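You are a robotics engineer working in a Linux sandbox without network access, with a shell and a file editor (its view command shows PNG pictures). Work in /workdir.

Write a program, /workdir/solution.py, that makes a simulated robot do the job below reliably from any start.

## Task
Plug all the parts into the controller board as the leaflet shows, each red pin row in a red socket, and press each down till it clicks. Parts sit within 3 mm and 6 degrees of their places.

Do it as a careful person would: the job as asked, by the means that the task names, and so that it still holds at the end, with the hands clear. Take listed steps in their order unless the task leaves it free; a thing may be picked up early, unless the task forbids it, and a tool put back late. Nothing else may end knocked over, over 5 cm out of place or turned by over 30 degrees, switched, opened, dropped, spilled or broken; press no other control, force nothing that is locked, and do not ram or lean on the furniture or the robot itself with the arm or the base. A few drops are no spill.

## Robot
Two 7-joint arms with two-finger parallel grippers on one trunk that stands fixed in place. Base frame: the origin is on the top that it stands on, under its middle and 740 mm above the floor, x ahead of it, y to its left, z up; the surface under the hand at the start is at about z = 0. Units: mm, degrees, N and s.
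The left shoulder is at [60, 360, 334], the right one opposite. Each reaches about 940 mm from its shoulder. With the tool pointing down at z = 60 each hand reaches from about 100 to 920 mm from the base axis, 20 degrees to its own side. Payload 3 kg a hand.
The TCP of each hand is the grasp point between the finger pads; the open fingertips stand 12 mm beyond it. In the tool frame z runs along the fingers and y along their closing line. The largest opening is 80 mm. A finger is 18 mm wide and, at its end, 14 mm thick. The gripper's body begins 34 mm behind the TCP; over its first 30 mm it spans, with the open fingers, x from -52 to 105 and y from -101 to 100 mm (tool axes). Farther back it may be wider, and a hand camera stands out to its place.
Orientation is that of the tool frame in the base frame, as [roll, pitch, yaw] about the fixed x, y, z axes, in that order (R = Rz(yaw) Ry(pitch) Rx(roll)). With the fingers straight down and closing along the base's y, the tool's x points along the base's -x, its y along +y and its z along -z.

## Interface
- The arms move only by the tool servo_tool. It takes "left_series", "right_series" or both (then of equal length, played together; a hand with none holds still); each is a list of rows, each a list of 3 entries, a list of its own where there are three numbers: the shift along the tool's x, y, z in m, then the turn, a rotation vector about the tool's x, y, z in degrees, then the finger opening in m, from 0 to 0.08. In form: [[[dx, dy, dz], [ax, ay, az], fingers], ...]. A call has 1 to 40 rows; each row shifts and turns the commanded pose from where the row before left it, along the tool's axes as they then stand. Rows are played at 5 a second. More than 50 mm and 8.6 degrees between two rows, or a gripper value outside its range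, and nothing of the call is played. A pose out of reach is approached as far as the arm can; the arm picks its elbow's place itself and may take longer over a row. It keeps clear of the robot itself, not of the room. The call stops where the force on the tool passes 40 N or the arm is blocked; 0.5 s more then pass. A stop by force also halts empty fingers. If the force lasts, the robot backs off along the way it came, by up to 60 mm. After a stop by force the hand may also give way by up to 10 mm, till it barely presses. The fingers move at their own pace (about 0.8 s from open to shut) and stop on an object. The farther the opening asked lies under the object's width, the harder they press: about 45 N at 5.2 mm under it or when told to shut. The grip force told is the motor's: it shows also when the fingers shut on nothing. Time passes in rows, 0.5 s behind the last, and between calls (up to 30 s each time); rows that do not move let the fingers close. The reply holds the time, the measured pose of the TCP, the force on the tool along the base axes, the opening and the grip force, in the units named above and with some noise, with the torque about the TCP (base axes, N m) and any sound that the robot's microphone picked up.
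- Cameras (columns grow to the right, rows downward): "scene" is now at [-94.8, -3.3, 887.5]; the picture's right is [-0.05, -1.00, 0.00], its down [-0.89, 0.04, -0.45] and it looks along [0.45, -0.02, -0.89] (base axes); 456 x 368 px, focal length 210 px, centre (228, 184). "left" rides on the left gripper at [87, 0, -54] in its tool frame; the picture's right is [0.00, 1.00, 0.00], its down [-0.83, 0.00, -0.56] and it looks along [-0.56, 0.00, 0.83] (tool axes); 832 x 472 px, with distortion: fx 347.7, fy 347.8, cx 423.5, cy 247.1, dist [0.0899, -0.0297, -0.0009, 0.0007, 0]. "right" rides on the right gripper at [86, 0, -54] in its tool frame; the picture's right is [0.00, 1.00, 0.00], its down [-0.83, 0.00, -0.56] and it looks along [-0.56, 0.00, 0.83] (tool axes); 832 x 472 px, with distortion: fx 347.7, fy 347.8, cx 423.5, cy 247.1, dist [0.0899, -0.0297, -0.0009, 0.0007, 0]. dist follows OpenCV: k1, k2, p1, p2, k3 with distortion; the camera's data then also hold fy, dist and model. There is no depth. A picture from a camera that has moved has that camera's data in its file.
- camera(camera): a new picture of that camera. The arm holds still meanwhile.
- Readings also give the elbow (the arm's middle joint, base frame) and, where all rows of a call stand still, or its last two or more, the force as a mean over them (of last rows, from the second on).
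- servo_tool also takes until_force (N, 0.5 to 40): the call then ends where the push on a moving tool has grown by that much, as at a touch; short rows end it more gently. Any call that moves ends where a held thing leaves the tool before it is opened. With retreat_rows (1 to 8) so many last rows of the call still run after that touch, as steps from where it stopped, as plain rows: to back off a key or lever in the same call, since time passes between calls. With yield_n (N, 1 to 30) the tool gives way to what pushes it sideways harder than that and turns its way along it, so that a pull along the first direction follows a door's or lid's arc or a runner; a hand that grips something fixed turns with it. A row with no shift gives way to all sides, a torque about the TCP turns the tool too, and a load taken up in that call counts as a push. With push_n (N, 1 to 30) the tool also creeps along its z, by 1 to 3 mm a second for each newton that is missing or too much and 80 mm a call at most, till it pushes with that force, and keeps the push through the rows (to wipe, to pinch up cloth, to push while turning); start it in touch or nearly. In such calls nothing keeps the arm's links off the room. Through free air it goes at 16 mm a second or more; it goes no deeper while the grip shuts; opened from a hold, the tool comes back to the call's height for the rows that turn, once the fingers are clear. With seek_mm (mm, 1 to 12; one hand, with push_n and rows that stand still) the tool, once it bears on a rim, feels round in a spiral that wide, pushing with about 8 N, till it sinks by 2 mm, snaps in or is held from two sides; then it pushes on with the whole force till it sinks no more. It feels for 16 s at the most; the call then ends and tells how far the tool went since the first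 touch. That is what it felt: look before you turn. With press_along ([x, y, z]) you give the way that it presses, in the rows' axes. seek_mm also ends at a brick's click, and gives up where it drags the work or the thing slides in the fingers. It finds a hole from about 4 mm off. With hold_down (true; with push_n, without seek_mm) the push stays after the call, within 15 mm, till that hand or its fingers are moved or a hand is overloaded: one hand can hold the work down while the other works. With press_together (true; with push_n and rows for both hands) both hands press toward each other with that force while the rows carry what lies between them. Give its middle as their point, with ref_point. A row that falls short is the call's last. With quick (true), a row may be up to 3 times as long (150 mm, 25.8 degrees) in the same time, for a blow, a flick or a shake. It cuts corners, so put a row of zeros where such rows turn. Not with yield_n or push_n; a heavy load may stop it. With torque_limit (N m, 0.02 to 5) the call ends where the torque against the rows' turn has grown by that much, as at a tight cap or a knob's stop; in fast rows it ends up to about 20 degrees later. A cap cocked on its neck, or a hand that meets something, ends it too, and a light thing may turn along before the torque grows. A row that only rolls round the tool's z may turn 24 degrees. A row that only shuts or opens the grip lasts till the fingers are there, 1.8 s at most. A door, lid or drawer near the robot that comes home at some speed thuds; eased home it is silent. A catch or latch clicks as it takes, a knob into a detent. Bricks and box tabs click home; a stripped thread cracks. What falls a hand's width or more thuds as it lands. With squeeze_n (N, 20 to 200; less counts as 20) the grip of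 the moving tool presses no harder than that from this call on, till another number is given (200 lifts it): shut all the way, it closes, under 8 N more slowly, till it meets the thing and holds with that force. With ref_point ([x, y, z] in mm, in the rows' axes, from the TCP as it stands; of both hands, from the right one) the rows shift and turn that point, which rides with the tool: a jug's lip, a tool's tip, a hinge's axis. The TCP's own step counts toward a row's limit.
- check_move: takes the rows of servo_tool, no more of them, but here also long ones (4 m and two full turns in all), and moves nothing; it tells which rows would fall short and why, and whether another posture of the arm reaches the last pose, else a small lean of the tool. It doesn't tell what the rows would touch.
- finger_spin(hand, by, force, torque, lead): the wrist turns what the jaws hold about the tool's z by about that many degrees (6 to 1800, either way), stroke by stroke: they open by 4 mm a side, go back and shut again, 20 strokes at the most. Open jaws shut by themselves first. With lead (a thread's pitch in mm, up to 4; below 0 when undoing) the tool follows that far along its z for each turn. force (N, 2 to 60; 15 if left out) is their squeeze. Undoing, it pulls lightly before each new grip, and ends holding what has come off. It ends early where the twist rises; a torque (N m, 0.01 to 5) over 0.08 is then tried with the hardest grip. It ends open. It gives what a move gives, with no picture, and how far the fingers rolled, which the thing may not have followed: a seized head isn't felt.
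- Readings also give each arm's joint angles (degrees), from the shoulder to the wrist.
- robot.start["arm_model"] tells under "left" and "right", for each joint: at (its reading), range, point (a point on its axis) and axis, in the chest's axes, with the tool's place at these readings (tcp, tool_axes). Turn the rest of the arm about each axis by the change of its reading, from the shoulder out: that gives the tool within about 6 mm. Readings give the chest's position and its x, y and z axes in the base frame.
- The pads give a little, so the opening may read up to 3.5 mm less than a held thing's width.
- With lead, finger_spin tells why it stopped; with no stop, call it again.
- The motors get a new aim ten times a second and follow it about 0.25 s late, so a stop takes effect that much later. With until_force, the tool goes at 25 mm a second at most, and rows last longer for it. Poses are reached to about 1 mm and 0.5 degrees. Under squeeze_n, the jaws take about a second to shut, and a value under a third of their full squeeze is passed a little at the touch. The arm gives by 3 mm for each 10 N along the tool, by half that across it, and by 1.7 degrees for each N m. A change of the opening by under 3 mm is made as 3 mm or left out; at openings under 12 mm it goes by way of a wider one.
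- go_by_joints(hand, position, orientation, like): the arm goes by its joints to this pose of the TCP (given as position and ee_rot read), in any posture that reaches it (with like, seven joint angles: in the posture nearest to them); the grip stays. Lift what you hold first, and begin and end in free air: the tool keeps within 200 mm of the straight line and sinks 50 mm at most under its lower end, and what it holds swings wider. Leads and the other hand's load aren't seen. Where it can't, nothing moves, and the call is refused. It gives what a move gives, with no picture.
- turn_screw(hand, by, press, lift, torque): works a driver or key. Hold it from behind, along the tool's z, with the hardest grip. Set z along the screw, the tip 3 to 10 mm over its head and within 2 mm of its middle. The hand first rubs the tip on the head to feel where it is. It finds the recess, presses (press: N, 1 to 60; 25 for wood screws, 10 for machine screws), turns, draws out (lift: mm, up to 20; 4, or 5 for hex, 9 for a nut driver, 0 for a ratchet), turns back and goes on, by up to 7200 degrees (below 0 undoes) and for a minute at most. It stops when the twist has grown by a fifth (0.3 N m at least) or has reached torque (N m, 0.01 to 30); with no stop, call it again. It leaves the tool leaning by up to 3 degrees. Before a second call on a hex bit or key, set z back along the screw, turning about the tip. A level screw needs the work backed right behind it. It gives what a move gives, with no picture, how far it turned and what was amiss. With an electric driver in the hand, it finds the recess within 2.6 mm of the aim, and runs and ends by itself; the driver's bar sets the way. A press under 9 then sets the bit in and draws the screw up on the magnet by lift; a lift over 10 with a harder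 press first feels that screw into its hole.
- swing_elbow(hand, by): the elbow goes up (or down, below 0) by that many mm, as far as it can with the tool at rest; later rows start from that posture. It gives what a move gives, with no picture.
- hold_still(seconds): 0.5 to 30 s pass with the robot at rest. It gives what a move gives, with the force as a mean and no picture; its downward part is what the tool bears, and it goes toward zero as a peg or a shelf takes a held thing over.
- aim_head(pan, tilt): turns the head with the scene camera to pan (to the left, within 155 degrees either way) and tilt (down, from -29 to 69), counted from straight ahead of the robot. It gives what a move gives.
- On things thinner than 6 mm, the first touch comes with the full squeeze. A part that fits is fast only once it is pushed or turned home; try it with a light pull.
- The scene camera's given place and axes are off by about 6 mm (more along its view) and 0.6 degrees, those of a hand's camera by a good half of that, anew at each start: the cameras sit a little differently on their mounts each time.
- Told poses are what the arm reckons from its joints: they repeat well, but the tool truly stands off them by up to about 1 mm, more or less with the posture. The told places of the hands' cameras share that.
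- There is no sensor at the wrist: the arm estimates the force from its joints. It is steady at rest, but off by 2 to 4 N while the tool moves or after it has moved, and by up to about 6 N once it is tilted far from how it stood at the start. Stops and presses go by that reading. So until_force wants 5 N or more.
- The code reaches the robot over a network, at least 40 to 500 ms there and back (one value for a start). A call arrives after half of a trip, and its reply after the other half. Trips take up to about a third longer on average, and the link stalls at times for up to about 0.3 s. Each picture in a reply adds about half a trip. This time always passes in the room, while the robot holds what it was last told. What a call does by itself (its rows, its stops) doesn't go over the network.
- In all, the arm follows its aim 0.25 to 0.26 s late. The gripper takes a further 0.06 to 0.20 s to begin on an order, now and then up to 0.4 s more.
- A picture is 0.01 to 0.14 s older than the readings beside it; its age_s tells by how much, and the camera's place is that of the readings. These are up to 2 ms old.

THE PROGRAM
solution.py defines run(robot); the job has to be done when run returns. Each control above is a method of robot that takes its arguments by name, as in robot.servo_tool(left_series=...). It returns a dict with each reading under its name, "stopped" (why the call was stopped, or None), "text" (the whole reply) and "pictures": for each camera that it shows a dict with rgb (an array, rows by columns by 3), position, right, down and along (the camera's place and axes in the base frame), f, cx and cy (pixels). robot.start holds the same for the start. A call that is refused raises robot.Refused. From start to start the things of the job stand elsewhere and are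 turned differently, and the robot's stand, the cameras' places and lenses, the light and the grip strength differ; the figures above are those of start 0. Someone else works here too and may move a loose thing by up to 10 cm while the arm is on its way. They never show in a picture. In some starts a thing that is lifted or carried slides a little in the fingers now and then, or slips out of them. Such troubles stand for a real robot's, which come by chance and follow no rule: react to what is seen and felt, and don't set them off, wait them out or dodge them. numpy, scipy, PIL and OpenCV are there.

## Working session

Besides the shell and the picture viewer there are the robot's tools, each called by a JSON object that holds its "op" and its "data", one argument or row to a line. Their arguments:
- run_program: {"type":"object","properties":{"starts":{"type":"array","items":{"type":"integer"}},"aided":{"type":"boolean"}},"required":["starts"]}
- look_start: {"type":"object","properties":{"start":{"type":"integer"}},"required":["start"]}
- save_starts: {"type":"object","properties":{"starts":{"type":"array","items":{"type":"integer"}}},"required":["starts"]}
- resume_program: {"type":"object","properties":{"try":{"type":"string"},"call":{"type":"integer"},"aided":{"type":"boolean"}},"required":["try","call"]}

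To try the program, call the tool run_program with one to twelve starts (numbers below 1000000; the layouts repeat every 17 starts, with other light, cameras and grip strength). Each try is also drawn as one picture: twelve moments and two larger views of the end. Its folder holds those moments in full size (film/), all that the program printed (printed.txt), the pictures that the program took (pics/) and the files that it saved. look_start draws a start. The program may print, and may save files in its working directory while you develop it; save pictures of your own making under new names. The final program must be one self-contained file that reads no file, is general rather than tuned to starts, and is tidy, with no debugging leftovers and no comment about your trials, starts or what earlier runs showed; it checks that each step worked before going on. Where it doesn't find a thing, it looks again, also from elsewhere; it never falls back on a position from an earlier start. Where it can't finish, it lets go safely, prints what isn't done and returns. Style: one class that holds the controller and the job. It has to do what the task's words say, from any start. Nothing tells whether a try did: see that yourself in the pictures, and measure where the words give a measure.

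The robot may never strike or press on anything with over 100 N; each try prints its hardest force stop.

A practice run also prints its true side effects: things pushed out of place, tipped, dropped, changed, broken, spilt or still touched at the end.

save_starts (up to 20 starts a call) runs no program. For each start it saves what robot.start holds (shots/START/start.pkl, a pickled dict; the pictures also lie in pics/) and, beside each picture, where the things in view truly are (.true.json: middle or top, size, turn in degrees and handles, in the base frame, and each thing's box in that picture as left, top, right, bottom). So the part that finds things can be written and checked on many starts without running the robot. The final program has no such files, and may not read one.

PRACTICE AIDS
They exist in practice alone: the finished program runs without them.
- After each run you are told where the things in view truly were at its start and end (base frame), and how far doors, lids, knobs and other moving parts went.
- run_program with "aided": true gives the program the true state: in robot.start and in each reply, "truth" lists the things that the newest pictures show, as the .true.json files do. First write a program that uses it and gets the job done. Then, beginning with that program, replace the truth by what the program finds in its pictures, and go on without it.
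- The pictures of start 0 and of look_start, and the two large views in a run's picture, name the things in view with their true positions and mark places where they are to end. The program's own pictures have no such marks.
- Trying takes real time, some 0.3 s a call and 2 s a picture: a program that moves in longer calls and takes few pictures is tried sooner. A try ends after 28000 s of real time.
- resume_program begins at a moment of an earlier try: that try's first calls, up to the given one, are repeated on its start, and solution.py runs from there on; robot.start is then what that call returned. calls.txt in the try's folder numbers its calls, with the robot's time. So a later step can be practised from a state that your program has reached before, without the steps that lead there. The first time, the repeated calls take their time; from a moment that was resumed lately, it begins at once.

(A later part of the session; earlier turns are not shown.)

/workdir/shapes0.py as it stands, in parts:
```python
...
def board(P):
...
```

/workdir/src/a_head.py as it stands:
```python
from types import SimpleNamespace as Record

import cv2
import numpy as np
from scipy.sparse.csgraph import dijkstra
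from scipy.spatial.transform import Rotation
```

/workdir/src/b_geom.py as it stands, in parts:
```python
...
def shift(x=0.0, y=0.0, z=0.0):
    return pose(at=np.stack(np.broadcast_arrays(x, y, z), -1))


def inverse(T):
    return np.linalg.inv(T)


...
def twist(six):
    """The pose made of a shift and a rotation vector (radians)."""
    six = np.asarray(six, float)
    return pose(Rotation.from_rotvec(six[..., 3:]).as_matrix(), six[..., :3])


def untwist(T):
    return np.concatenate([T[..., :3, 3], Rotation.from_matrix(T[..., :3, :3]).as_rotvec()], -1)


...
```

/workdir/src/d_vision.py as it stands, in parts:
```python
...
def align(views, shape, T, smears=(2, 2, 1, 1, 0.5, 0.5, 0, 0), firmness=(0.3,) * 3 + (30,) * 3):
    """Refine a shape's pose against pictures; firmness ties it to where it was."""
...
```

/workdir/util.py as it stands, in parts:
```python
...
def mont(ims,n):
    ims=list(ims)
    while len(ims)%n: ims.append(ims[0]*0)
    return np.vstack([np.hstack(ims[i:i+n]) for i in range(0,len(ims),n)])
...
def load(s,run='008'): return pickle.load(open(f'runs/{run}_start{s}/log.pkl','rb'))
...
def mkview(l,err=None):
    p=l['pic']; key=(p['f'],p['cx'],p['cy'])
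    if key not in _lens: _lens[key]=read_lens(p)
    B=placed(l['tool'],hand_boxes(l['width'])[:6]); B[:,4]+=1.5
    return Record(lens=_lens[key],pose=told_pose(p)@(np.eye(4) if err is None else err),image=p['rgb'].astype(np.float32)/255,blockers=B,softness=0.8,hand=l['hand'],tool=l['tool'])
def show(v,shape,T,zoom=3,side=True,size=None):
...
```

View /workdir/pics/m1.png

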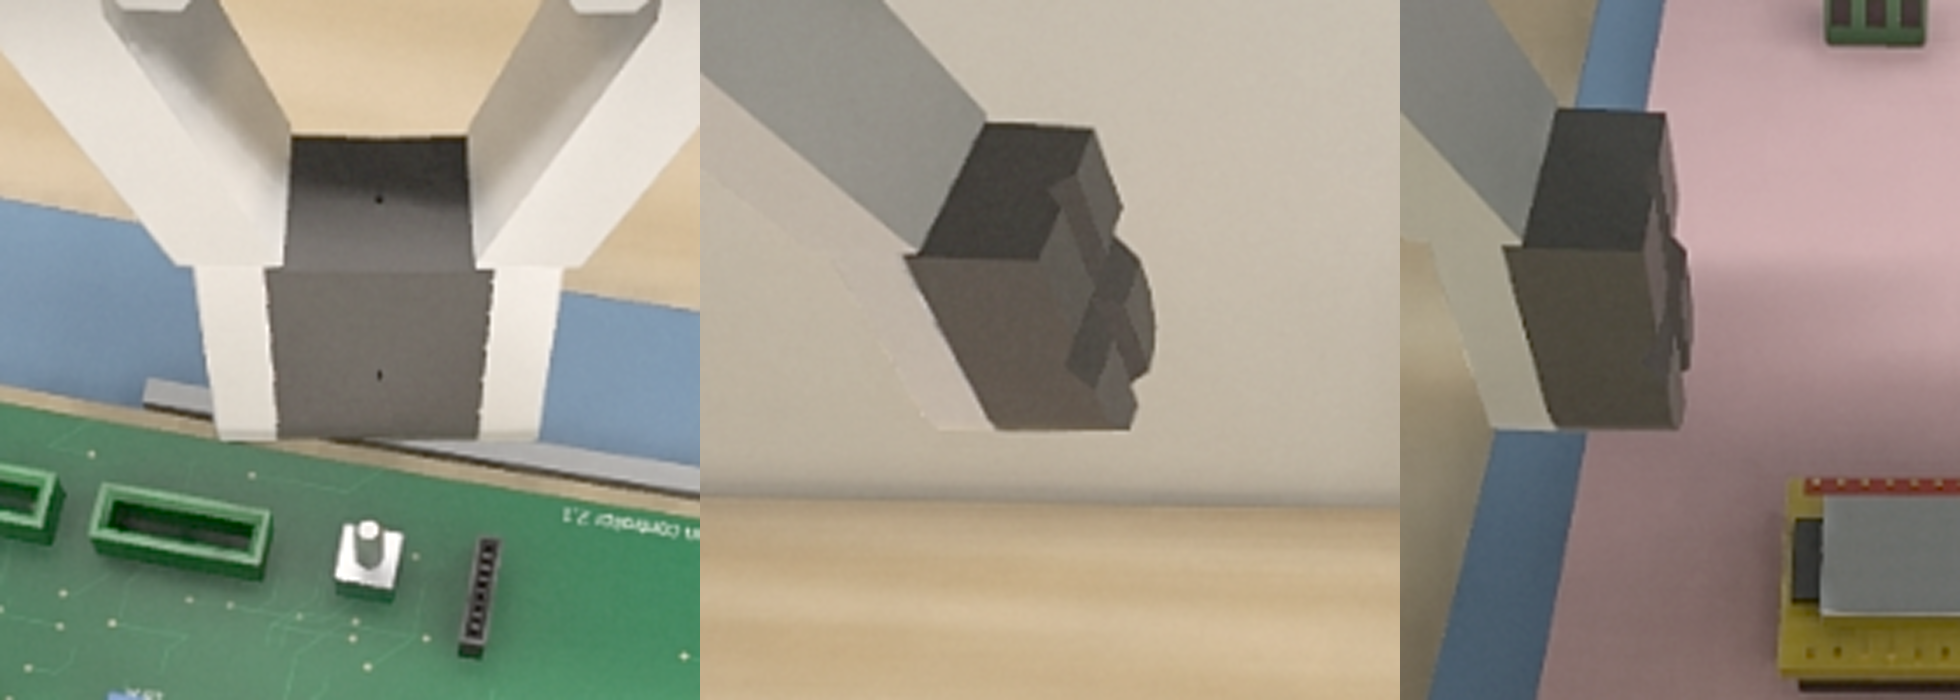

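```bash
cd /workdir; cat > he.py <<'E'
from fit import *
from scipy.optimize import least_squares
cv2.setNumThreads(1)
P=pickle.load(open('bp.pkl','rb')); S=board(P)
def one(s):
    D=load(s); out=[]
    for l in D['log']:
        if l['kind']!='board': continue
        v=mkview(l); T,H=align([v],S,D['mat'],(4,4,3,3,2,2,1,1,.5,.5,0,0,0,0),firmness=(0.01,)*3+(1,)*3); out.append((l['hand'],v.pose,T,H))
    return s,D['mat'],out
if __name__=='__main__':
    with mp.Pool(2) as pool: R=pool.map(one,(0,1,4,8,9,12,13,14),1)
    pickle.dump(R,open('he.pkl','wb'))
    def res(x,show=False):
        r=[]; sc,z=x[:2]
        for k,(s,M,obs) in enumerate(R):
            y=x[2+15*k:17+15*k]; B=M@twist([y[0],y[1],z,0,0,y[2]/200])
            for h,C,T,H in obs:
                e=y[3:9] if h=='left' else y[9:]; X=inverse(C)@T@shift(z=25); X[:3,3]*=1+sc/100
                d=untwist(inverse(B@shift(z=25))@C@twist(e*[1,1,1,1/300,1/300,1/300])@X); r.append(d/[.5,.5,.5,.002,.002,.002])
            r.append(y[3:]/[3,3,3,1.8,1.8,1.8,3,3,3,1.8,1.8,1.8])
            if show: print(s,np.round(y,1))
        return np.concatenate(r)
    o=least_squares(res,np.zeros(2+15*len(R)),loss='soft_l1'); r=res(o.x,True); print('scale%,z',o.x[:2],np.sqrt(np.mean(r**2)))
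    J=o.jac; print(np.sqrt(np.diag(np.linalg.inv(J.T@J)))[:2]); print(np.round(r[:36].reshape(-1,6),1))
    pickle.dump({s:dict(B=M@twist([y[0],y[1],o.x[1],0,0,y[2]/200]),left=twist(y[3:9]*[1,1,1,1/300,1/300,1/300]),right=twist(y[9:]*[1,1,1,1/300,1/300,1/300])) for (s,M,_),y in zip(R,o.x[2:].reshape(-1,15))},open('cal.pkl','wb'))
E
OMP_NUM_THREADS=1 OPENBLAS_NUM_THREADS=1 python3 he.py; python3 - <<'E'
from util import *
P=pickle.load(open('bp.pkl','rb')); S=board(P); R=pickle.load(open('he.pkl','rb')); out=[]
s,M,obs=R[3]; D=load(s); B=[l for l in D['log'] if l['kind']=='board']
for k in (1,4): out.append(show(mkview(B[k]),S,obs[k][2],side=False,size=1300)[1300-1000:,:])
cv2.imwrite('pics/m1.png',np.vstack(out))
E
```

```text
0 [ 0.3 -1.1 -0.4  3.3 -2.4  2.1 -1.7 -0.5 -2.1 -4.4  1.  -0.7  0.   0.5
  0.2]
1 [-0.4 -0.5  0.4 -1.7  2.3  0.4  0.3  0.1  0.1 -0.9  1.4 -1.4 -1.5 -0.8
 -2.1]
4 [-0.5 -0.1  0.   2.2  1.1  4.2 -0.8  0.4 -0.2  1.1  1.5 -0.6 -2.3  1.7
  0.7]
8 [-0.  -0.3  1.1 -0.9 -1.4  2.4 -0.4 -0.1 -2.2  3.7 -1.3  0.1 -5.5 -1.9
 -5.8]
9 [-0.7  0.6  0.3 -1.7 -2.4 -1.1 -0.5 -2.5  0.2  1.7 -0.5 -1.6 -0.4 -0.5
  0.7]
12 [-1.3  0.6 -0.3  1.2  0.6 -5.  -0.9 -0.3 -1.3  2.7  1.   0.1 -1.2 -1.4
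 -1. ]
13 [-1.5  0.3  1.4 -0.7 -0.3  3.3 -1.   0.8 -2.3  3.3 -3.5  2.9 -2.4 -0.7
 -0.9]
14 [-0.2 -0.7  0.3  2.7 -1.  -3.7 -0.1  0.4 -0.6 -1.5  0.8  3.1 -0.1  0.8
  0.4]
scale%,z [-0.9639873  3.0966392] 2.82305921789274
[0.48969822 0.63276436]
[[-0.3 -1.   0.5  4.4 -1.  -0.8]
 [ 0.1 -0.8 -1.1 13.9  0.9  1.1]
 [ 0.7 -2.3  0.5  1.1  1.1  0.1]
 [-0.9  1.1 -0.1  0.5  0.7  0.2]
 [-0.   0.9  0.1  3.2 -2.6 -0.2]
 [ 0.3  1.4 -0.1 -0.7 -0.1 -0.2]]
```

View /workdir/pics/m1.png

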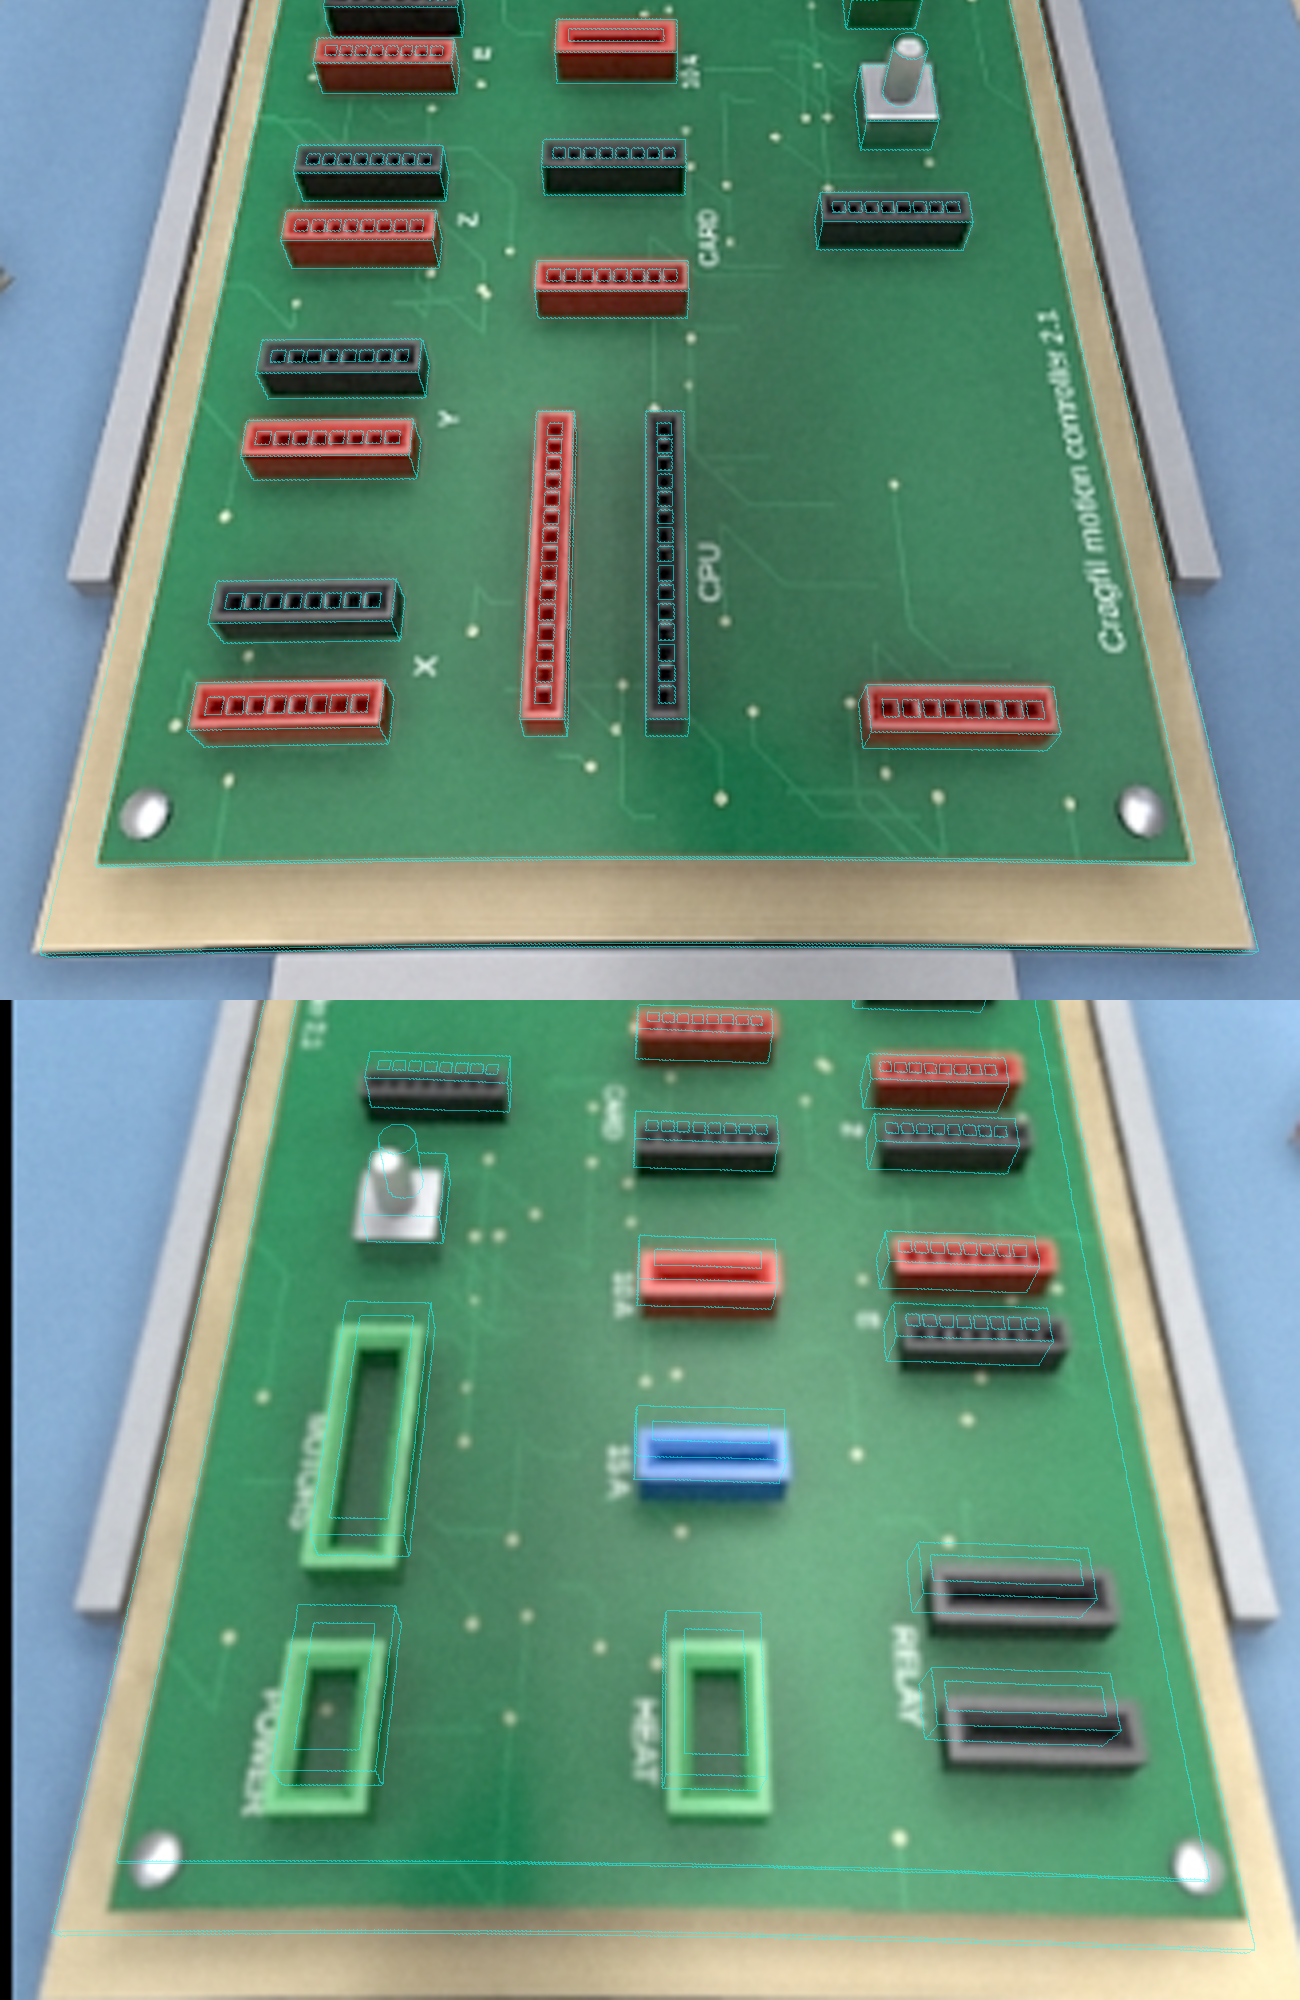

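```bash
cd /workdir; python3 - <<'E'
from util import *
D=load(12); D2=load(8); D3=load(13)
ims=[D['log'][0]['pic']['rgb'],D['log'][1]['pic']['rgb'],D2['log'][5]['pic']['rgb'],D3['log'][0]['pic']['rgb']]
ims=[i[::-1,::-1,::-1] for i in ims]
s=[cv2.resize(load(k)['start']['pictures']['scene']['rgb'][60:300,20:436,::-1],(832,480),interpolation=cv2.INTER_CUBIC)[:472] for k in (4,13)]
cv2.imwrite('pics/m1.png',mont(ims+s,2))
E
```

```text
(no output)
```

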